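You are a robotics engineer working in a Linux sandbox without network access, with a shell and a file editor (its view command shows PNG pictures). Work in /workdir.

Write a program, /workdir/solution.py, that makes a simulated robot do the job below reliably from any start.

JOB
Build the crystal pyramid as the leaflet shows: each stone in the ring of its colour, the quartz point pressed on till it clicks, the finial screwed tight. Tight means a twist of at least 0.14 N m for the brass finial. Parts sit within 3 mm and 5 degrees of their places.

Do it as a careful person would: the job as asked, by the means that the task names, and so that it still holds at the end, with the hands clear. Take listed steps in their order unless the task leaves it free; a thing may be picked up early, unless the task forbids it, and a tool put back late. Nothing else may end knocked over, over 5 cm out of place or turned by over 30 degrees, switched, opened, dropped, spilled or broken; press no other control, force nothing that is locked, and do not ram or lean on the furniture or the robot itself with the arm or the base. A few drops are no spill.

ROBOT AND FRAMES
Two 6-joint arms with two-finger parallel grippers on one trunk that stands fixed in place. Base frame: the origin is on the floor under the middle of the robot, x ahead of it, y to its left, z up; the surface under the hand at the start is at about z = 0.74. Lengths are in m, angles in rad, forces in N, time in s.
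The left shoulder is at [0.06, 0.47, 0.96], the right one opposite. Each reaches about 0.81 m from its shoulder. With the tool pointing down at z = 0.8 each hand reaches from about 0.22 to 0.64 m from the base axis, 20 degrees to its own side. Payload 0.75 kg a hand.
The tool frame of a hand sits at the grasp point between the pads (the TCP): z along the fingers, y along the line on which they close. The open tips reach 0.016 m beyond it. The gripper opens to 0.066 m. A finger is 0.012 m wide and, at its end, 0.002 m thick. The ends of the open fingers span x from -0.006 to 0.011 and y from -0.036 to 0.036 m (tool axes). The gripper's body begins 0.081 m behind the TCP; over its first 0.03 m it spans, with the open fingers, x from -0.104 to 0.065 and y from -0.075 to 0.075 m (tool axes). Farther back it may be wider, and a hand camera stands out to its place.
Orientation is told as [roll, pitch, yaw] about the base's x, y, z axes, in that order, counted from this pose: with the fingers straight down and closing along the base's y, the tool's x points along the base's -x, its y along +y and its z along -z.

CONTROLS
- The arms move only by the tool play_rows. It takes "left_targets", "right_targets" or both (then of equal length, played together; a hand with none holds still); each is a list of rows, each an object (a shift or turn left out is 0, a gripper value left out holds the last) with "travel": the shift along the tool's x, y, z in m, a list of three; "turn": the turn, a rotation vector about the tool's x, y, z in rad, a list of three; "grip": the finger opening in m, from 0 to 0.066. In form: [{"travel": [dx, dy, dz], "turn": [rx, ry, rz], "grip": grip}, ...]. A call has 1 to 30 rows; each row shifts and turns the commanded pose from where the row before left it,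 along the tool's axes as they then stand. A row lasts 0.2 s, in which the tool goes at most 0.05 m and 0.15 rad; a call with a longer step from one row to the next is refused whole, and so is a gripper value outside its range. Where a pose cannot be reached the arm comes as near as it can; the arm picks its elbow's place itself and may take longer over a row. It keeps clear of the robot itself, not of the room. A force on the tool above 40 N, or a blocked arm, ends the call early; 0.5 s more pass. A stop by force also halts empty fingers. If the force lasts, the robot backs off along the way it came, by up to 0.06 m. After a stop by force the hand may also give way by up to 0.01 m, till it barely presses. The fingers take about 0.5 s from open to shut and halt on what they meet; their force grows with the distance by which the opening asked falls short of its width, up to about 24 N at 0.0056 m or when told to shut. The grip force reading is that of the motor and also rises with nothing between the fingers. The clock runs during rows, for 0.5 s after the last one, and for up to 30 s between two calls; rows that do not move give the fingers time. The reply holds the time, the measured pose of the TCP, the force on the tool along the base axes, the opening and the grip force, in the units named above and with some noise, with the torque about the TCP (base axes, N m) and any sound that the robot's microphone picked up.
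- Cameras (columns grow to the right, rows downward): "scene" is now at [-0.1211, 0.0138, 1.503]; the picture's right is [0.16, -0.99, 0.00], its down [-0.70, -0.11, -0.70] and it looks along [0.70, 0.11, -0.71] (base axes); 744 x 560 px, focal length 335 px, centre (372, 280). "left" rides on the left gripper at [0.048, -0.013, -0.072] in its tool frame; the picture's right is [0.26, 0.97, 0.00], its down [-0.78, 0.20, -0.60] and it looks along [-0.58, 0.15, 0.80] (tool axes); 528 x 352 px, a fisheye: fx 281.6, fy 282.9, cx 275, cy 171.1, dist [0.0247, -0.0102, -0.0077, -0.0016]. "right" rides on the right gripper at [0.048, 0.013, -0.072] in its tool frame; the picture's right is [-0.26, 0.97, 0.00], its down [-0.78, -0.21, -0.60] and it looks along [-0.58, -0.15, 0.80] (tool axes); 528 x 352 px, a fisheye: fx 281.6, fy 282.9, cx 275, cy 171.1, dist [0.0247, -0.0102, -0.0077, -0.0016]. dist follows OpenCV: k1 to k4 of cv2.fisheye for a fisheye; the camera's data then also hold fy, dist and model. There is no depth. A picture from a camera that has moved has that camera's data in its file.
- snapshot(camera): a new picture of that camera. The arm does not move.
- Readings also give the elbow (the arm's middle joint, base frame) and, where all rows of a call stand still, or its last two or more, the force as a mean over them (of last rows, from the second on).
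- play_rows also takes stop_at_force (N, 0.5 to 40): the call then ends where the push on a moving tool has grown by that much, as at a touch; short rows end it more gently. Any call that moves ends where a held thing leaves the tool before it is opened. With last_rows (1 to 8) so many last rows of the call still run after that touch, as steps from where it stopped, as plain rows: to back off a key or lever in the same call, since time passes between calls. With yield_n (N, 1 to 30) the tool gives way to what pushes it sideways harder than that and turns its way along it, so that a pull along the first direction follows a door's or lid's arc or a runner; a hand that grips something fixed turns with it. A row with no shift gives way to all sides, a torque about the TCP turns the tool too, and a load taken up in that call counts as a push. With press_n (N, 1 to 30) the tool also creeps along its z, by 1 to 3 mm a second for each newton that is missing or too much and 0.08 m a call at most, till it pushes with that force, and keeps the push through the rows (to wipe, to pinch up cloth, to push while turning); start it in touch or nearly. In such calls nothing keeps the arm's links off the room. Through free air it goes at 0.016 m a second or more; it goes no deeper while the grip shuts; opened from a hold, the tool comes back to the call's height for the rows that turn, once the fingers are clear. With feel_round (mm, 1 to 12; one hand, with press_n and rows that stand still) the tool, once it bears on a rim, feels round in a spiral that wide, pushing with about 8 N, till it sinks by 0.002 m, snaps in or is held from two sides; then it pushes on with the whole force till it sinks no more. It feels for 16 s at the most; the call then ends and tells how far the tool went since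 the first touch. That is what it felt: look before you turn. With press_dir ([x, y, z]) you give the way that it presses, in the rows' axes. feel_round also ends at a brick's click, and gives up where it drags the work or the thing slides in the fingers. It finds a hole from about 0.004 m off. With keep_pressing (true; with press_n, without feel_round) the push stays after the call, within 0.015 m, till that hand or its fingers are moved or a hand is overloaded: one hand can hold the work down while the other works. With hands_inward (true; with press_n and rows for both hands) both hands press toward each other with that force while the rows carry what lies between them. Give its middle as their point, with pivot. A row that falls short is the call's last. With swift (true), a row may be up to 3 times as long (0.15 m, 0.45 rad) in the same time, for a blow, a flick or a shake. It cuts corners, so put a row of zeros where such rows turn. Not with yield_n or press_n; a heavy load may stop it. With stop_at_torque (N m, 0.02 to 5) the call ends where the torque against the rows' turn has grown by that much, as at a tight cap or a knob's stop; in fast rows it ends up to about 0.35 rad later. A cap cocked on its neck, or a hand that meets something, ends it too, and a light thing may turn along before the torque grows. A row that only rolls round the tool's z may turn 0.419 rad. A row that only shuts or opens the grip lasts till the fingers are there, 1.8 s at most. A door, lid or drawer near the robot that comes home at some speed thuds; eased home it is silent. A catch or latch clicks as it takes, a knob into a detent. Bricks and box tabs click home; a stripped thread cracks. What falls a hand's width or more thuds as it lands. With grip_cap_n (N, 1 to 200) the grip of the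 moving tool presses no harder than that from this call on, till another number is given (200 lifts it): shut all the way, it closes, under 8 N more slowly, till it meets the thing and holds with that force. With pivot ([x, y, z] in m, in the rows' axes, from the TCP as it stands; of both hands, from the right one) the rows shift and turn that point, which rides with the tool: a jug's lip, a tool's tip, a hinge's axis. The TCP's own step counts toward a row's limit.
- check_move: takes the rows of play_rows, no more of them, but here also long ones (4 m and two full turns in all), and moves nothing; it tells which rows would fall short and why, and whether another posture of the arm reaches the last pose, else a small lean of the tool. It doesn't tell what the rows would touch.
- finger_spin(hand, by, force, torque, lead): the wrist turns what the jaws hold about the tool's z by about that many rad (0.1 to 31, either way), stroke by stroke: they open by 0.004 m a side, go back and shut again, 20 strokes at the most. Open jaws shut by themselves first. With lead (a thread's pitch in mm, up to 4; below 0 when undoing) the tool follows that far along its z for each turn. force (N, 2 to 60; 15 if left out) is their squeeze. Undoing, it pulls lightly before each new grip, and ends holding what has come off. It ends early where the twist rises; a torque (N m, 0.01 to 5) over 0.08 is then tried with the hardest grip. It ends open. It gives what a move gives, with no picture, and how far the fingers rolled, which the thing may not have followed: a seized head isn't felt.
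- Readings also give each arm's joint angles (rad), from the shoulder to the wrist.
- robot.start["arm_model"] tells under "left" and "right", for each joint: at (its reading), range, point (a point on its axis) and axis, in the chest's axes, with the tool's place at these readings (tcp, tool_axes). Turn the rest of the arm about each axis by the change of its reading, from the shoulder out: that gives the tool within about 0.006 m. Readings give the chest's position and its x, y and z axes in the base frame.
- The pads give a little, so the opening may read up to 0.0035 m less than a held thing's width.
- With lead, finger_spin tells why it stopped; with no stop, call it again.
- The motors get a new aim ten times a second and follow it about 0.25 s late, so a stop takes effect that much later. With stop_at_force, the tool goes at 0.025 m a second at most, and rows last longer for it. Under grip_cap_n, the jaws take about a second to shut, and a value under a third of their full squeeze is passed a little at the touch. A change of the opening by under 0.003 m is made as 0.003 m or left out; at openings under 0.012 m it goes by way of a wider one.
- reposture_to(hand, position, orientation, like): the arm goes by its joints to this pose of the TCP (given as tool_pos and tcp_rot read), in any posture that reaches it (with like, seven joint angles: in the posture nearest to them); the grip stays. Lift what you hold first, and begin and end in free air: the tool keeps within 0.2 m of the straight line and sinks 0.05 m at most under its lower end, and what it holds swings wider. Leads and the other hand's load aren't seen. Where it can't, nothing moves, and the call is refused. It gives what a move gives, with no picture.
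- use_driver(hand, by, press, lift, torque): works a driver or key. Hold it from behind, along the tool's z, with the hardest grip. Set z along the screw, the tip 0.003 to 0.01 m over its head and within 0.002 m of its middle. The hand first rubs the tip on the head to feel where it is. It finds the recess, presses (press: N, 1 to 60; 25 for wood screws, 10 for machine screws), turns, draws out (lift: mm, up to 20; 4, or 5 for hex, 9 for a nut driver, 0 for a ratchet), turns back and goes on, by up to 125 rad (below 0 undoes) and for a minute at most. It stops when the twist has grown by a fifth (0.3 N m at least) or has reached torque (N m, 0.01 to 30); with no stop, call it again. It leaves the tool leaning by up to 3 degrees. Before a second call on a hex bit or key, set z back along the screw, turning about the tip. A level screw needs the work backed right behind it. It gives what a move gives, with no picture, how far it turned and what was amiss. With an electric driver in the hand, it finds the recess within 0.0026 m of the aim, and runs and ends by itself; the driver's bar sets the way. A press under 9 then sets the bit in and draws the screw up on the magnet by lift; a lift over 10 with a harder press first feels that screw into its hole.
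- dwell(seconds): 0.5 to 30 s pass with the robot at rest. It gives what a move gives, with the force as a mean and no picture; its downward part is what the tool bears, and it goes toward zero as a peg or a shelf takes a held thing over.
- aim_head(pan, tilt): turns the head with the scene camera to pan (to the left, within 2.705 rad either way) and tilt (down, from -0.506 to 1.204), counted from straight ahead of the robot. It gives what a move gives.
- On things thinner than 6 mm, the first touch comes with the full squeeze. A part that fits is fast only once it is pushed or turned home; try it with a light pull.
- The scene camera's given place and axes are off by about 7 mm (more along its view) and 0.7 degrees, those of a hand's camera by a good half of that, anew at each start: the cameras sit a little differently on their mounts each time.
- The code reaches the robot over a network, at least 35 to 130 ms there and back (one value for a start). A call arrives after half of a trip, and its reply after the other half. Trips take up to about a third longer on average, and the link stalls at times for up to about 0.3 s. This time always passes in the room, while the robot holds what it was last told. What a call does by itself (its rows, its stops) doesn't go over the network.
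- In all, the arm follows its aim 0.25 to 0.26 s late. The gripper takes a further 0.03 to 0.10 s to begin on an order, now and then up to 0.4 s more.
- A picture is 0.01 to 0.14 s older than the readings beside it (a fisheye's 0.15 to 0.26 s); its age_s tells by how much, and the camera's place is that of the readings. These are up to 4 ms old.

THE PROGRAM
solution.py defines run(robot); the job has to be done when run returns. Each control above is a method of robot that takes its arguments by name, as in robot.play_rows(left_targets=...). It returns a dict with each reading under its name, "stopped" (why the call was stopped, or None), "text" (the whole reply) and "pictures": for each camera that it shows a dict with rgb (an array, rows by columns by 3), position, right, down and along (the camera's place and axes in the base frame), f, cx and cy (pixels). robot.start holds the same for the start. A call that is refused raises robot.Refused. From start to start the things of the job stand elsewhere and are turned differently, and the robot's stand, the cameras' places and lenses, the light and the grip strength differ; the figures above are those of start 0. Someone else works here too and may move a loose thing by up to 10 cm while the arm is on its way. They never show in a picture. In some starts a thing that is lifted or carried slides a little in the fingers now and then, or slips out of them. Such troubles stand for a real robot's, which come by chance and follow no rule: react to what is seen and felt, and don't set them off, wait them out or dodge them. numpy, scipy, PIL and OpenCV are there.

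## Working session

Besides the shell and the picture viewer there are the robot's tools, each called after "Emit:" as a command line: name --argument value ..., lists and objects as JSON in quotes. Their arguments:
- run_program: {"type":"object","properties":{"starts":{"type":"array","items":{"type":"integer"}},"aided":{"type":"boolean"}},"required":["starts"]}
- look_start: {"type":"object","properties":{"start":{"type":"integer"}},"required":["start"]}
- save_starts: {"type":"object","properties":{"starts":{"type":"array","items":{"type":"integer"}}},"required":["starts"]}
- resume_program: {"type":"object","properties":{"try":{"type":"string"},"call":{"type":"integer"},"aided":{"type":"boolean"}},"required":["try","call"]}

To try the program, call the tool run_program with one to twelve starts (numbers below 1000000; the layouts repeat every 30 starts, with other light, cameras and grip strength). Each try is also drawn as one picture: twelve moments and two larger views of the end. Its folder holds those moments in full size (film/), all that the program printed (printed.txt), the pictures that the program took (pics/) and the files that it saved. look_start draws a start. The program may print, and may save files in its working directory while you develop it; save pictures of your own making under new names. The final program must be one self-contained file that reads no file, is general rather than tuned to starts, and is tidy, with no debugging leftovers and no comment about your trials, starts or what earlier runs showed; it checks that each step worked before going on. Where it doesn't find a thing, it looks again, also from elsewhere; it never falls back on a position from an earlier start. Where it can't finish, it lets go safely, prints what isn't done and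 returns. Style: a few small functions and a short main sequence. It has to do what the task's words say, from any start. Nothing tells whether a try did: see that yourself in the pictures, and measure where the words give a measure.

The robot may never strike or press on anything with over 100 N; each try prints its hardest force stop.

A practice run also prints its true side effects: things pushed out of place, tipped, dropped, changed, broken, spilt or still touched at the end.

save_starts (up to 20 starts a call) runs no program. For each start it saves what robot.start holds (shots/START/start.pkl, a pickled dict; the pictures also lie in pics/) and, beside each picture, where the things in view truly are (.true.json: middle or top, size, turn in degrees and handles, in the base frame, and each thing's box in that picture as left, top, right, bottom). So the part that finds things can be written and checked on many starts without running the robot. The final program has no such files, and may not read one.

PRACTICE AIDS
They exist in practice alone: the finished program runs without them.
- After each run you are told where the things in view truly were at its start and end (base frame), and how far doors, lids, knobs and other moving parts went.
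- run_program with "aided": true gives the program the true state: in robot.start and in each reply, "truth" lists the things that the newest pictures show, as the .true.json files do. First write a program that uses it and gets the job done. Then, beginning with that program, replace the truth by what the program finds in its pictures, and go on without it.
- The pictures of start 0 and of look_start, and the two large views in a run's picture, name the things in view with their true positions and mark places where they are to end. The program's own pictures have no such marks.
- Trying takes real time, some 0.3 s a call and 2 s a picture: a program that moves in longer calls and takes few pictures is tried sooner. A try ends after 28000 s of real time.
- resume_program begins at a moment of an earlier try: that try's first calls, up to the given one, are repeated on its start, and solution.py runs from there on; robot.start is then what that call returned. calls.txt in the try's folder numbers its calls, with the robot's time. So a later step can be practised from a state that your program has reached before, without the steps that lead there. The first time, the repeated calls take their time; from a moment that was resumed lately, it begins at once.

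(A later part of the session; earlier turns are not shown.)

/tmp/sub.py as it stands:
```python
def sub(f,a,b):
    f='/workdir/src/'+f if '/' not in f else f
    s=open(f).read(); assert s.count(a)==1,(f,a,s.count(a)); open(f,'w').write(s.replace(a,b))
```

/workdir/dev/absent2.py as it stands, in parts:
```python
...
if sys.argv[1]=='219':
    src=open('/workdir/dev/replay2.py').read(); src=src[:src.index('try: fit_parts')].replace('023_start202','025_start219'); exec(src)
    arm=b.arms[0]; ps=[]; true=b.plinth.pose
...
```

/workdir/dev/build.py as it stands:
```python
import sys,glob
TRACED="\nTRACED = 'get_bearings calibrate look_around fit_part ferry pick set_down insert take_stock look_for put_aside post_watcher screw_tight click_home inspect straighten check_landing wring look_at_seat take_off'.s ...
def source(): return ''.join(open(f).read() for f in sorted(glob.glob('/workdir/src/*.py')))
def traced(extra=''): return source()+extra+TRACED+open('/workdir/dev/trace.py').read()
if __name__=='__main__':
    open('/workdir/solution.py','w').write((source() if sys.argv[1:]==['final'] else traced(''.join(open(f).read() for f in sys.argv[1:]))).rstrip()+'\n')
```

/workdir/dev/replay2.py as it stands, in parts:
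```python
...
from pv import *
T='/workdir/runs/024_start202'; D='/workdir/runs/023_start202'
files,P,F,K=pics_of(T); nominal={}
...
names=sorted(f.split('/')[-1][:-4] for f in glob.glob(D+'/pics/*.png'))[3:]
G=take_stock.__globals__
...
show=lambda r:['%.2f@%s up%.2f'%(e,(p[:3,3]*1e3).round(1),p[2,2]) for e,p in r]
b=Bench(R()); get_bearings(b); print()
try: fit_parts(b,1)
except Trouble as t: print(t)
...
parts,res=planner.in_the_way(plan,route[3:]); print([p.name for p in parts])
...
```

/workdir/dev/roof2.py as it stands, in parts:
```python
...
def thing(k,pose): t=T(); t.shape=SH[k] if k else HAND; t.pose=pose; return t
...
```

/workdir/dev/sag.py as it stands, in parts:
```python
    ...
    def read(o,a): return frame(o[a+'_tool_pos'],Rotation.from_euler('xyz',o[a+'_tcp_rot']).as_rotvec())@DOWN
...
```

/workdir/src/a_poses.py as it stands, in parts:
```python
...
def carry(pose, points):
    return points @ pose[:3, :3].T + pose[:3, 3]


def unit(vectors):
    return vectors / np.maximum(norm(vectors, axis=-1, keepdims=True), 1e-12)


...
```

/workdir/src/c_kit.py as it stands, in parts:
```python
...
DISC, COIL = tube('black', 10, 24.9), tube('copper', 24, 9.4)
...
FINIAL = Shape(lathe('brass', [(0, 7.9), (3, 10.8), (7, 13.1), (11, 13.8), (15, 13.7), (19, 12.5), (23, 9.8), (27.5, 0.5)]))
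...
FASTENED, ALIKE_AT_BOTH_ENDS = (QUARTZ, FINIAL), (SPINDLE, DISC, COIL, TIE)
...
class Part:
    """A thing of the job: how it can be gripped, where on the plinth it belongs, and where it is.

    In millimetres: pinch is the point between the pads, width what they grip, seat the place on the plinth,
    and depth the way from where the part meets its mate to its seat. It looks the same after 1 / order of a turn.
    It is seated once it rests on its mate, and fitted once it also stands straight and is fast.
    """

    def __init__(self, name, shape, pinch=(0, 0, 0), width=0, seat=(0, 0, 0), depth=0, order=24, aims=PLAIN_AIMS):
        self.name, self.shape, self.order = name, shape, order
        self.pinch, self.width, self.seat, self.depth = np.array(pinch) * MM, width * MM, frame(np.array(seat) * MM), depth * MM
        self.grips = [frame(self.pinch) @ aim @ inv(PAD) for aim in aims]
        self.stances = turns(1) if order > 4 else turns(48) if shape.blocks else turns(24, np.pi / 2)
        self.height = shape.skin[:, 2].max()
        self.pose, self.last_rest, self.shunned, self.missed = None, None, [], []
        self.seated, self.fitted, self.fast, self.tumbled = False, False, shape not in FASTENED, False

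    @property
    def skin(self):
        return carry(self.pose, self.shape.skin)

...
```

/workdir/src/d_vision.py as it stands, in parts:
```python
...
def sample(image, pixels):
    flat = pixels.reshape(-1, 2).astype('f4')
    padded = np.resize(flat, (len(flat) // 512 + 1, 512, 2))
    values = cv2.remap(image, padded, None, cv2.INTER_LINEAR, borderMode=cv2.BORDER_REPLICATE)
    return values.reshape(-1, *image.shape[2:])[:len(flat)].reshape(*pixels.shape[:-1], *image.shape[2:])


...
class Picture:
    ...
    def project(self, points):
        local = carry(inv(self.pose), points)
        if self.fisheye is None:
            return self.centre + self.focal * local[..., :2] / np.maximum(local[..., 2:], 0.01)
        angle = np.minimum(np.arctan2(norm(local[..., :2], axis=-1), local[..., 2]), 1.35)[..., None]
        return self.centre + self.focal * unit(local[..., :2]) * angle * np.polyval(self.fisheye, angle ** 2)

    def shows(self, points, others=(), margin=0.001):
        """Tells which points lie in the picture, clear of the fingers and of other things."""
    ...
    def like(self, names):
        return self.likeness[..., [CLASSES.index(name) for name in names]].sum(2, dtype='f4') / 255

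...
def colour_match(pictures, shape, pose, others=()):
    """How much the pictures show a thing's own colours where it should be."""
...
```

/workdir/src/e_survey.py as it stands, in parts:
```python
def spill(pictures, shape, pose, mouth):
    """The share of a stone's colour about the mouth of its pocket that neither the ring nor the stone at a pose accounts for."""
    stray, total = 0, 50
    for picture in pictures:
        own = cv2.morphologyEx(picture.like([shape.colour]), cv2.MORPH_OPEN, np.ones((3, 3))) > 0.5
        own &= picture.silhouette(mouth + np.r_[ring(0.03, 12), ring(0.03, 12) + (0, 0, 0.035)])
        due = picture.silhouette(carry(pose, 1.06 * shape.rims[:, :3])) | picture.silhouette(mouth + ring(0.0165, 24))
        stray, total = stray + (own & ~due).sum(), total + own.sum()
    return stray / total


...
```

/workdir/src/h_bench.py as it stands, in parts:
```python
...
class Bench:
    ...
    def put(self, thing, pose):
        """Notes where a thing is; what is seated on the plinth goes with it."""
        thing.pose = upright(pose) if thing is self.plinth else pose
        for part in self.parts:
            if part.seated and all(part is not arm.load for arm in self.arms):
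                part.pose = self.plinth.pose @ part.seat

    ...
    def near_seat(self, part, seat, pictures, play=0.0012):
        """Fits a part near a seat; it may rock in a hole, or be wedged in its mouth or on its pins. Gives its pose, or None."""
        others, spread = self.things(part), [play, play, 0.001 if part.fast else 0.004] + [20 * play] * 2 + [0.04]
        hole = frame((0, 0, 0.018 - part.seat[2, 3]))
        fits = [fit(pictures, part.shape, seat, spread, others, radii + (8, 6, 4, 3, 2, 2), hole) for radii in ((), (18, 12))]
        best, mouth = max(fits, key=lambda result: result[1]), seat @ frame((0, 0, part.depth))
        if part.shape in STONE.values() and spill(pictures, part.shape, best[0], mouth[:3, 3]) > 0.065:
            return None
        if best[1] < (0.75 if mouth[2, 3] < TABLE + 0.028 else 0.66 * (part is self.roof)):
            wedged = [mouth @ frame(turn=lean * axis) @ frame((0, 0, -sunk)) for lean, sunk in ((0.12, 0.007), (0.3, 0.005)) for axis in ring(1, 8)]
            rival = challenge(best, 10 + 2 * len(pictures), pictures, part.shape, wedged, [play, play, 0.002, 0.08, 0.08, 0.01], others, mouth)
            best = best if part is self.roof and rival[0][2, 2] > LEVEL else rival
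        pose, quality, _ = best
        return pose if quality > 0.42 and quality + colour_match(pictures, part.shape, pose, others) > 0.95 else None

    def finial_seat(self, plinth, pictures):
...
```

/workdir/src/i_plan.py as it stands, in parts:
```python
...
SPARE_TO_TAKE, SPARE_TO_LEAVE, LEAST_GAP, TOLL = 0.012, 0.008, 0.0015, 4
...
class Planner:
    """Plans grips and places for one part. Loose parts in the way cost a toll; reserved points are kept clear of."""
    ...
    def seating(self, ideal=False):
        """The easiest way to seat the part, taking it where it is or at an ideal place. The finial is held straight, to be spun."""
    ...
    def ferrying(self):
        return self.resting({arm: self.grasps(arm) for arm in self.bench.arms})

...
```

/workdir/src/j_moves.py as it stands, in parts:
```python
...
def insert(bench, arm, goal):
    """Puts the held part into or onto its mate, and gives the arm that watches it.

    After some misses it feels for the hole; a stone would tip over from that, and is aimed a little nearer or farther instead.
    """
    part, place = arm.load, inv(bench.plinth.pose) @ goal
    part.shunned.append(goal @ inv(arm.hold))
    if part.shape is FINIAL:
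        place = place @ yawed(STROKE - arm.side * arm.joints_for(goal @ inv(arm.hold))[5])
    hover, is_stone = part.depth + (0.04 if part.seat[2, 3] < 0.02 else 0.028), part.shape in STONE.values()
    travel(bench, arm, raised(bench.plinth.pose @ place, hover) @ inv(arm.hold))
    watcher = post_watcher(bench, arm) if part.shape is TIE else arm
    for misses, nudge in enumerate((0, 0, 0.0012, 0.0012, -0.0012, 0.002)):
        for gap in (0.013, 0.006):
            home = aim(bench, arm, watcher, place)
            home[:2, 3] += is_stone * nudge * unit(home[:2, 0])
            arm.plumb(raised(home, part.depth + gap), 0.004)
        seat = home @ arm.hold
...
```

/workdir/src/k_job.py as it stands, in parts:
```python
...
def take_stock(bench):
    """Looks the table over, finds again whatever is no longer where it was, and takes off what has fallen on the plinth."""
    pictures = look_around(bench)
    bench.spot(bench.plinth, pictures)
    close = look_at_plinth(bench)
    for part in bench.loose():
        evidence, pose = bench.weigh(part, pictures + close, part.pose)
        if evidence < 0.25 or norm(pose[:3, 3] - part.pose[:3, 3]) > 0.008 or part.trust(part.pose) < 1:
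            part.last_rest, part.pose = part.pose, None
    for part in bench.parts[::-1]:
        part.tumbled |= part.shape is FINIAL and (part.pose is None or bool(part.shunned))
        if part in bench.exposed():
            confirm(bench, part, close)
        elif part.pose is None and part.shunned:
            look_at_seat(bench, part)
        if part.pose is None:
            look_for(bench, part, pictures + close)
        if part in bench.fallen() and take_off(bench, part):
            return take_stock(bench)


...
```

View /tmp/v.png

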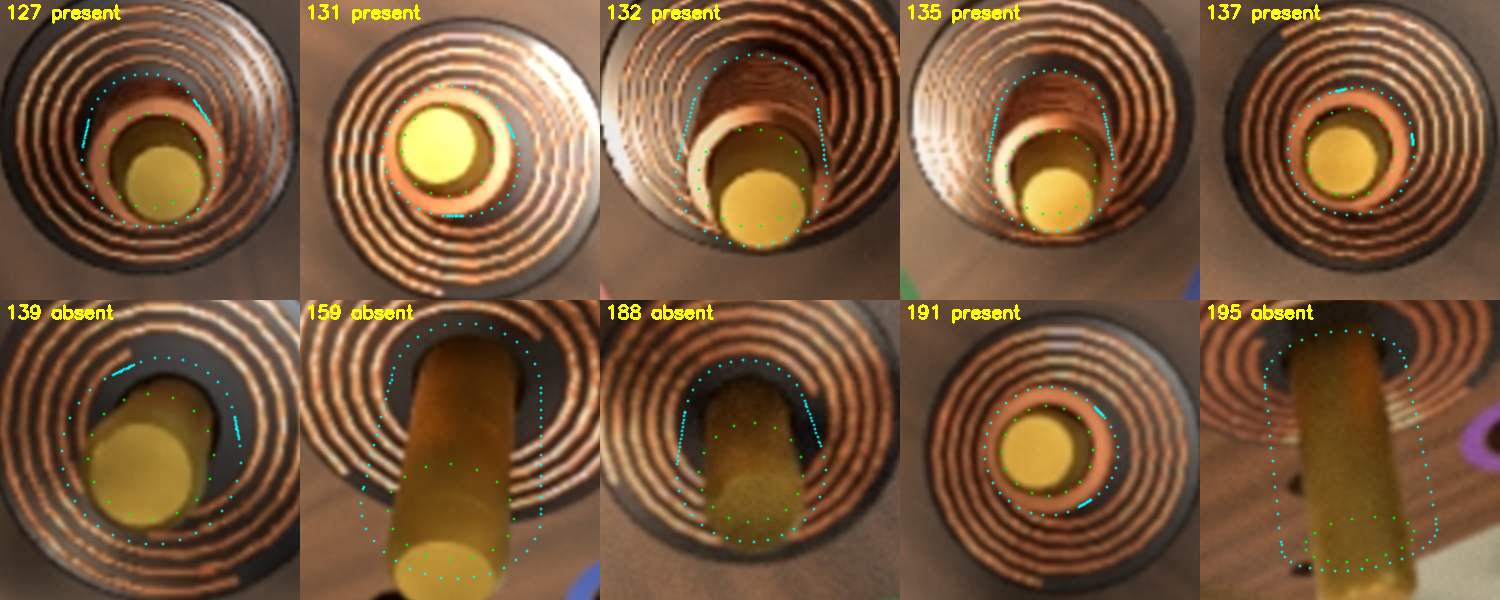

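```bash
cd /workdir; python3 - <<'E'
import sys; sys.path.insert(0,'dev')
from sub import sub
sub('e_survey.py','''def spill(pictures, shape, pose, mouth):
''','''def bare_spindle(pictures, seat):
    """How much brass shows on the near side of the spindle, which a coil on its seat would hide."""
    axis, shares = carry(seat, np.outer(np.linspace(0.004, 0.016, 7), (0, 0, 1))), [0]
    for picture in pictures:
        points = axis + 0.005 * unit((picture.pose - seat)[:3, 3] * (1, 1, 0))
        shares += list(sample(picture.like(['brass']), picture.project(points[picture.shows(points)])))
    return np.mean(shares)


def spill(pictures, shape, pose, mouth):
''')
sub('h_bench.py','''        return pose if quality > 0.42 and quality + colour_match(pictures, part.shape, pose, others) > 0.95 else None
''','''        likeness = colour_match(pictures, part.shape, pose, others) - (bare_spindle(pictures, seat) if part.shape is COIL else 0)
        return pose if quality > 0.42 and quality + likeness > 0.95 else None
''')
sub('c_kit.py','''    It is seated once it rests on its mate, and fitted once it also stands straight and is fast.
''','''    It is offered once it is carried to its mate, seated once it rests there, and fitted once it also stands straight and is fast.
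''')
sub('c_kit.py','''        self.seated, self.fitted, self.fast, self.tumbled = False, False, shape not in FASTENED, False
''','''        self.offered = self.seated = self.fitted = self.tumbled = False
        self.fast = shape not in FASTENED
''')
sub('j_moves.py','''    part.shunned.append(goal @ inv(arm.hold))
    if part.shape is FINIAL:
''','''    part.shunned.append(goal @ inv(arm.hold))
    part.offered = True
    if part.shape is FINIAL:
''')
sub('k_job.py','''        elif part.pose is None and part.shunned:
''','''        elif part.pose is None and part.offered:
''')
E
export OMP_NUM_THREADS=1; (timeout 200 python3 dev/absent2.py '01[78]_*' > /tmp/b1.txt 2>&1 &) ; python3 dev/absent2.py 219 2>&1 | tail -9 | cut -c1-200; timeout 200 python3 dev/absent2.py '0[12][90]_*' > /tmp/b2.txt 2>&1; sleep 5; cat /tmp/b1.txt /tmp/b2.txt | awk '{n[$2]++; y[$2]+=$3} END{for(k in n) print k,n[k],"yes",y[k]}'; grep -h "present 0" /tmp/b1.txt /tmp/b2.txt
```

```text
219 seat looks 0 q0.58 c0.44 n145 b0.94
219 plinth looks 0 q0.46 c0.49 n136 b0.94
0 q0.42 c0.39 n59 b0.86
0 q0.60 c0.57 n59 b0.87
0 q0.52 c0.56 n59 b0.87
0 q0.55 c0.41 n50 b0.87
0 q0.59 c0.42 n57 b0.85
0 q0.57 c0.35 n59 b0.87
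0 q0.38 c0.38 n56 b0.80
absent 47 yes 0
present 46 yes 45
131 present 0 q0.75 c0.16 n60 b0.61
```

```bash
cd /workdir; cat > /tmp/r5.py <<'E'
src=open('/workdir/dev/replay2.py').read(); src=src[:src.index('try: fit_parts')].replace('023_start202','025_start219'); exec(src)
for p in b.parts[:2]: p.seated=p.fitted=p.offered=True
b.put(b.plinth,b.plinth.pose); coil=b.parts[2]; coil.shunned.append(np.eye(4)); coil.missed.append(coil.skin.mean(0))
while not names[0].startswith('169'): names.pop(0)
la=look_at
def la2(bench,thing,count):
    print('look_at',thing.name,show([(0,thing.pose)]))
    return la(bench,thing,count) if thing is bench.plinth else []
G['look_at']=la2
take_stock(b); print(); print(show([(0,coil.pose)]),coil.seated,[p.name for p in b.parts if p.pose is None])
print('seat',Planner(b,coil).seating().cost,'ideal',Planner(b,coil).seating(ideal=True).cost,'ferry',Planner(b,coil,TOLL).ferrying().cost)
E
timeout 500 python3 /tmp/r5.py 2>&1 | tail -6 | cut -c1-400; for s in 212 215; do echo $s; grep -v "play_rows$\|snapshot$" runs/025_start$s/calls.txt | tr '\n' ';' | cut -c1-900; echo; cat runs/025_start$s/printed.txt; done
```

```text
007_right 10; 009_right 7; 011_right 5; 014_right 4; 016_right 6; 019_right 5; 021_right 5; 026_left 8; 028_left 5; 031_left 7; 033_left 7; 036_left 6; 038_left 6; 041_left 6; 045_left 6; 048_left 5; 050_left 6; 053_left 7; 057_right 6; 060_right 5; 062_right 4; 065_right 3; 
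169_left 6; 172_left 5; 174_left 6; 176_left 7; 180_right 4; 182_right 3; 184_right 4; 186_right 5; look_at plinth ['0.00@[377.6 215.3 740. ] up1.00']
190_left 6; 192_left 5; 194_left 4; look_at coil ['0.00@[498.3 128.2 740.8] up1.00']

['0.00@[498.2 128.3 740. ] up1.00'] False []
seat 3.1613143824226646 ideal 1.949290388199504 ferry 2.849503593408719
212
1 1.3 s reposture_to;2 3.3 s reposture_to;3 4.5 s aim_head;76 190.3 s reposture_to;92 214.0 s reposture_to;194 449.3 s reposture_to;222 512.1 s reposture_to;246 554.6 s reposture_to;275 606.5 s reposture_to;299 645.8 s reposture_to;320 685.8 s reposture_to;322 693.2 s reposture_to;324 700.1 s reposture_to;349 754.6 s reposture_to;392 820.3 s reposture_to;420 875.2 s reposture_to;456 938.5 s reposture_to;485 1001.6 s reposture_to;533 1080.4 s reposture_to;555 1114.0 s reposture_to;581 1156.9 s reposture_to;652 1295.0 s reposture_to;701 1379.0 s reposture_to;754 1467.3 s reposture_to;779 1507.9 s reposture_to;815 1564.0 s reposture_to;864 1677.2 s reposture_to;890 1721.3 s reposture_to;913 1761.7 s reposture_to;943 1815.5 s reposture_to;968 1856.4 s reposture_to;1074 2090.2 s reposture_to;

Trouble: the pink stone has slipped out of the fingers.
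Trouble: the pink stone sits askew in the fingers.
The pyramid is built.
215
1 1.6 s reposture_to;2 3.5 s reposture_to;3 4.7 s aim_head;76 185.0 s reposture_to;99 221.0 s reposture_to;155 335.1 s reposture_to;180 376.2 s reposture_to;204 415.5 s reposture_to;240 482.8 s reposture_to;250 499.0 s reposture_to;260 527.7 s reposture_to;270 556.9 s reposture_to;284 579.0 s reposture_to;331 686.6 s reposture_to;333 693.9 s reposture_to;335 701.2 s reposture_to;366 759.2 s reposture_to;394 819.5 s reposture_to;421 872.1 s reposture_to;448 922.2 s reposture_to;534 1066.5 s reposture_to;586 1152.5 s reposture_to;612 1192.7 s reposture_to;637 1230.5 s reposture_to;665 1275.2 s reposture_to;685 1320.3 s reposture_to;703 1350.8 s reposture_to;735 1401.8 s reposture_to;863 1683.1 s reposture_to;

Trouble: the quartz point does not go home.
The pyramid is built.
```

View /workdir/runs/025_start215/film.png

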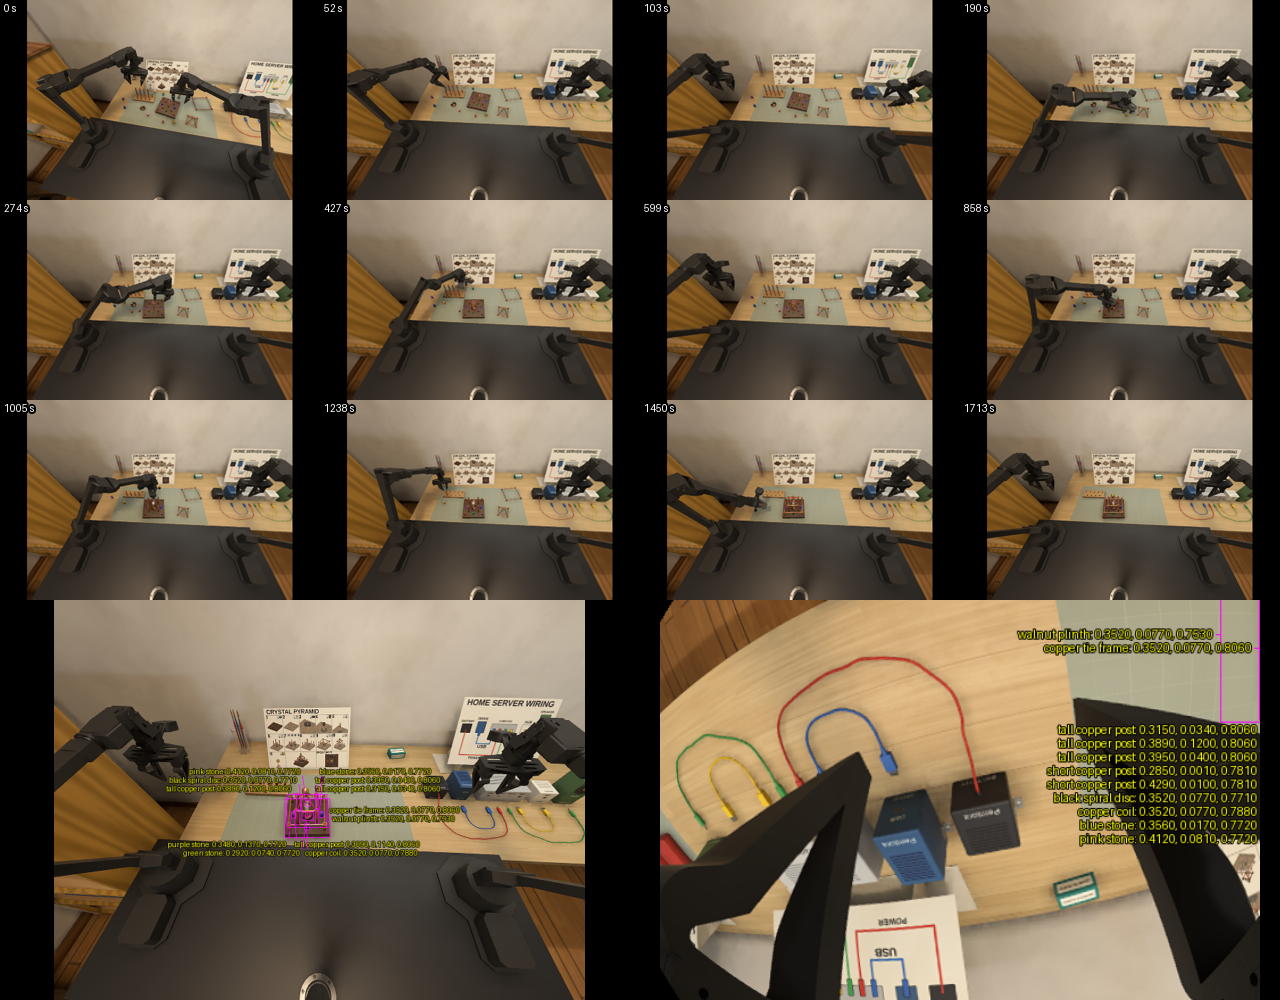

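```bash
cd /workdir; python3 - <<'E'
import numpy as np
R=[l.split() for f in ('/tmp/a19.txt','/tmp/a20.txt') for l in open(f) if 'present' in l]
for name,ids in (('quartz',[3]),('tall',range(4,8)),('stone',range(8,12)),('short',range(12,16)),('tie',[16]),('roof',[17])):
    a=[(float(r[11]),float(r[12])) for r in R if int(r[9]) in ids]; p=[(float(r[5]),float(r[6])) for r in R if int(r[3]) in ids]
    print(name,'absent',sorted([x for x in a if x[0]>0.33],key=lambda x:-sum(x))[:5],'| present low q',sorted(p)[:4])
E
```

```text
quartz absent [(0.87, 0.0), (0.44, 0.08), (0.42, 0.1), (0.44, 0.08), (0.42, 0.09)] | present low q [(0.61, 0.93), (0.62, 0.93), (0.62, 0.94), (0.64, 0.93)]
tall absent [(0.34, 0.87), (0.35, 0.73), (0.38, 0.61), (0.43, 0.48), (0.4, 0.46)] | present low q [(0.56, 0.95), (0.58, 0.95), (0.61, 0.95), (0.62, 0.95)]
stone absent [(0.61, 0.26), (0.6, 0.26), (0.59, 0.27), (0.6, 0.2), (0.54, 0.26)] | present low q [(0.41, 0.68), (0.5, 0.93), (0.54, 0.97), (0.62, 0.96)]
short absent [(0.39, 0.36)] | present low q [(0.58, 0.92), (0.59, 0.88), (0.61, 0.84), (0.61, 0.92)]
tie absent [(0.34, 0.5), (0.4, 0.26)] | present low q [(0.61, 0.96), (0.62, 0.98), (0.63, 0.96), (0.64, 0.98)]
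roof absent [(0.35, 0.49)] | present low q []
```

```bash
cd /workdir; python3 dev/build.py final; cp -r src old/src10; cp solution.py old/final10.py; md5sum solution.py; wc -l solution.py; diff solution.py old/final9.py; grep -n "open(\|pickle\|truth\|#.*start\b" solution.py | head; timeout 300 python3 dev/dry.py dev/lay.pkl 0 3 2>&1 | tail -1 | cut -c1-120
```

```text
72b43ca50dc78d4fb174771892deb7f4  solution.py
1974 solution.py
331c331
<     It is offered once it is carried to its mate, seated once it rests there, and fitted once it also stands straight and is fast.
---
>     It is seated once it rests on its mate, and fitted once it also stands straight and is fast.
341,342c341
<         self.offered = self.seated = self.fitted = self.tumbled = False
<         self.fast = shape not in FASTENED
---
>         self.seated, self.fitted, self.fast, self.tumbled = False, False, shape not in FASTENED, False
609,617d607
< def bare_spindle(pictures, seat):
<     """How much brass shows on the near side of the spindle, which a coil on its seat would hide."""
<     axis, shares = carry(seat, np.outer(np.linspace(0.004, 0.016, 7), (0, 0, 1))), [0]
<     for picture in pictures:
<         points = axis + 0.005 * unit((picture.pose - seat)[:3, 3] * (1, 1, 0))
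<         shares += list(sample(picture.like(['brass']), picture.project(points[picture.shows(points)])))
<     return np.mean(shares)
< 
< 
1208,1209c1198
<         likeness = colour_match(pictures, part.shape, pose, others) - (bare_spindle(pictures, seat) if part.shape is COIL else 0)
<         return pose if quality > 0.42 and quality + likeness > 0.95 else None
---
>         return pose if quality > 0.42 and quality + colour_match(pictures, part.shape, pose, others) > 0.95 else None
1669d1657
<     part.offered = True
1866c1854
<         elif part.pose is None and part.offered:
---
>         elif part.pose is None and part.shunned:
3 <dis Fl2.8/-10> <blu Fl2.0/-10> <pur Fl2.3/-10> S1.3/-10 r=0.43 [0.38 0.18]|sp 4.9/-10|di 3.3/10|co Fr3.2/10 2.4/0|qu 
```

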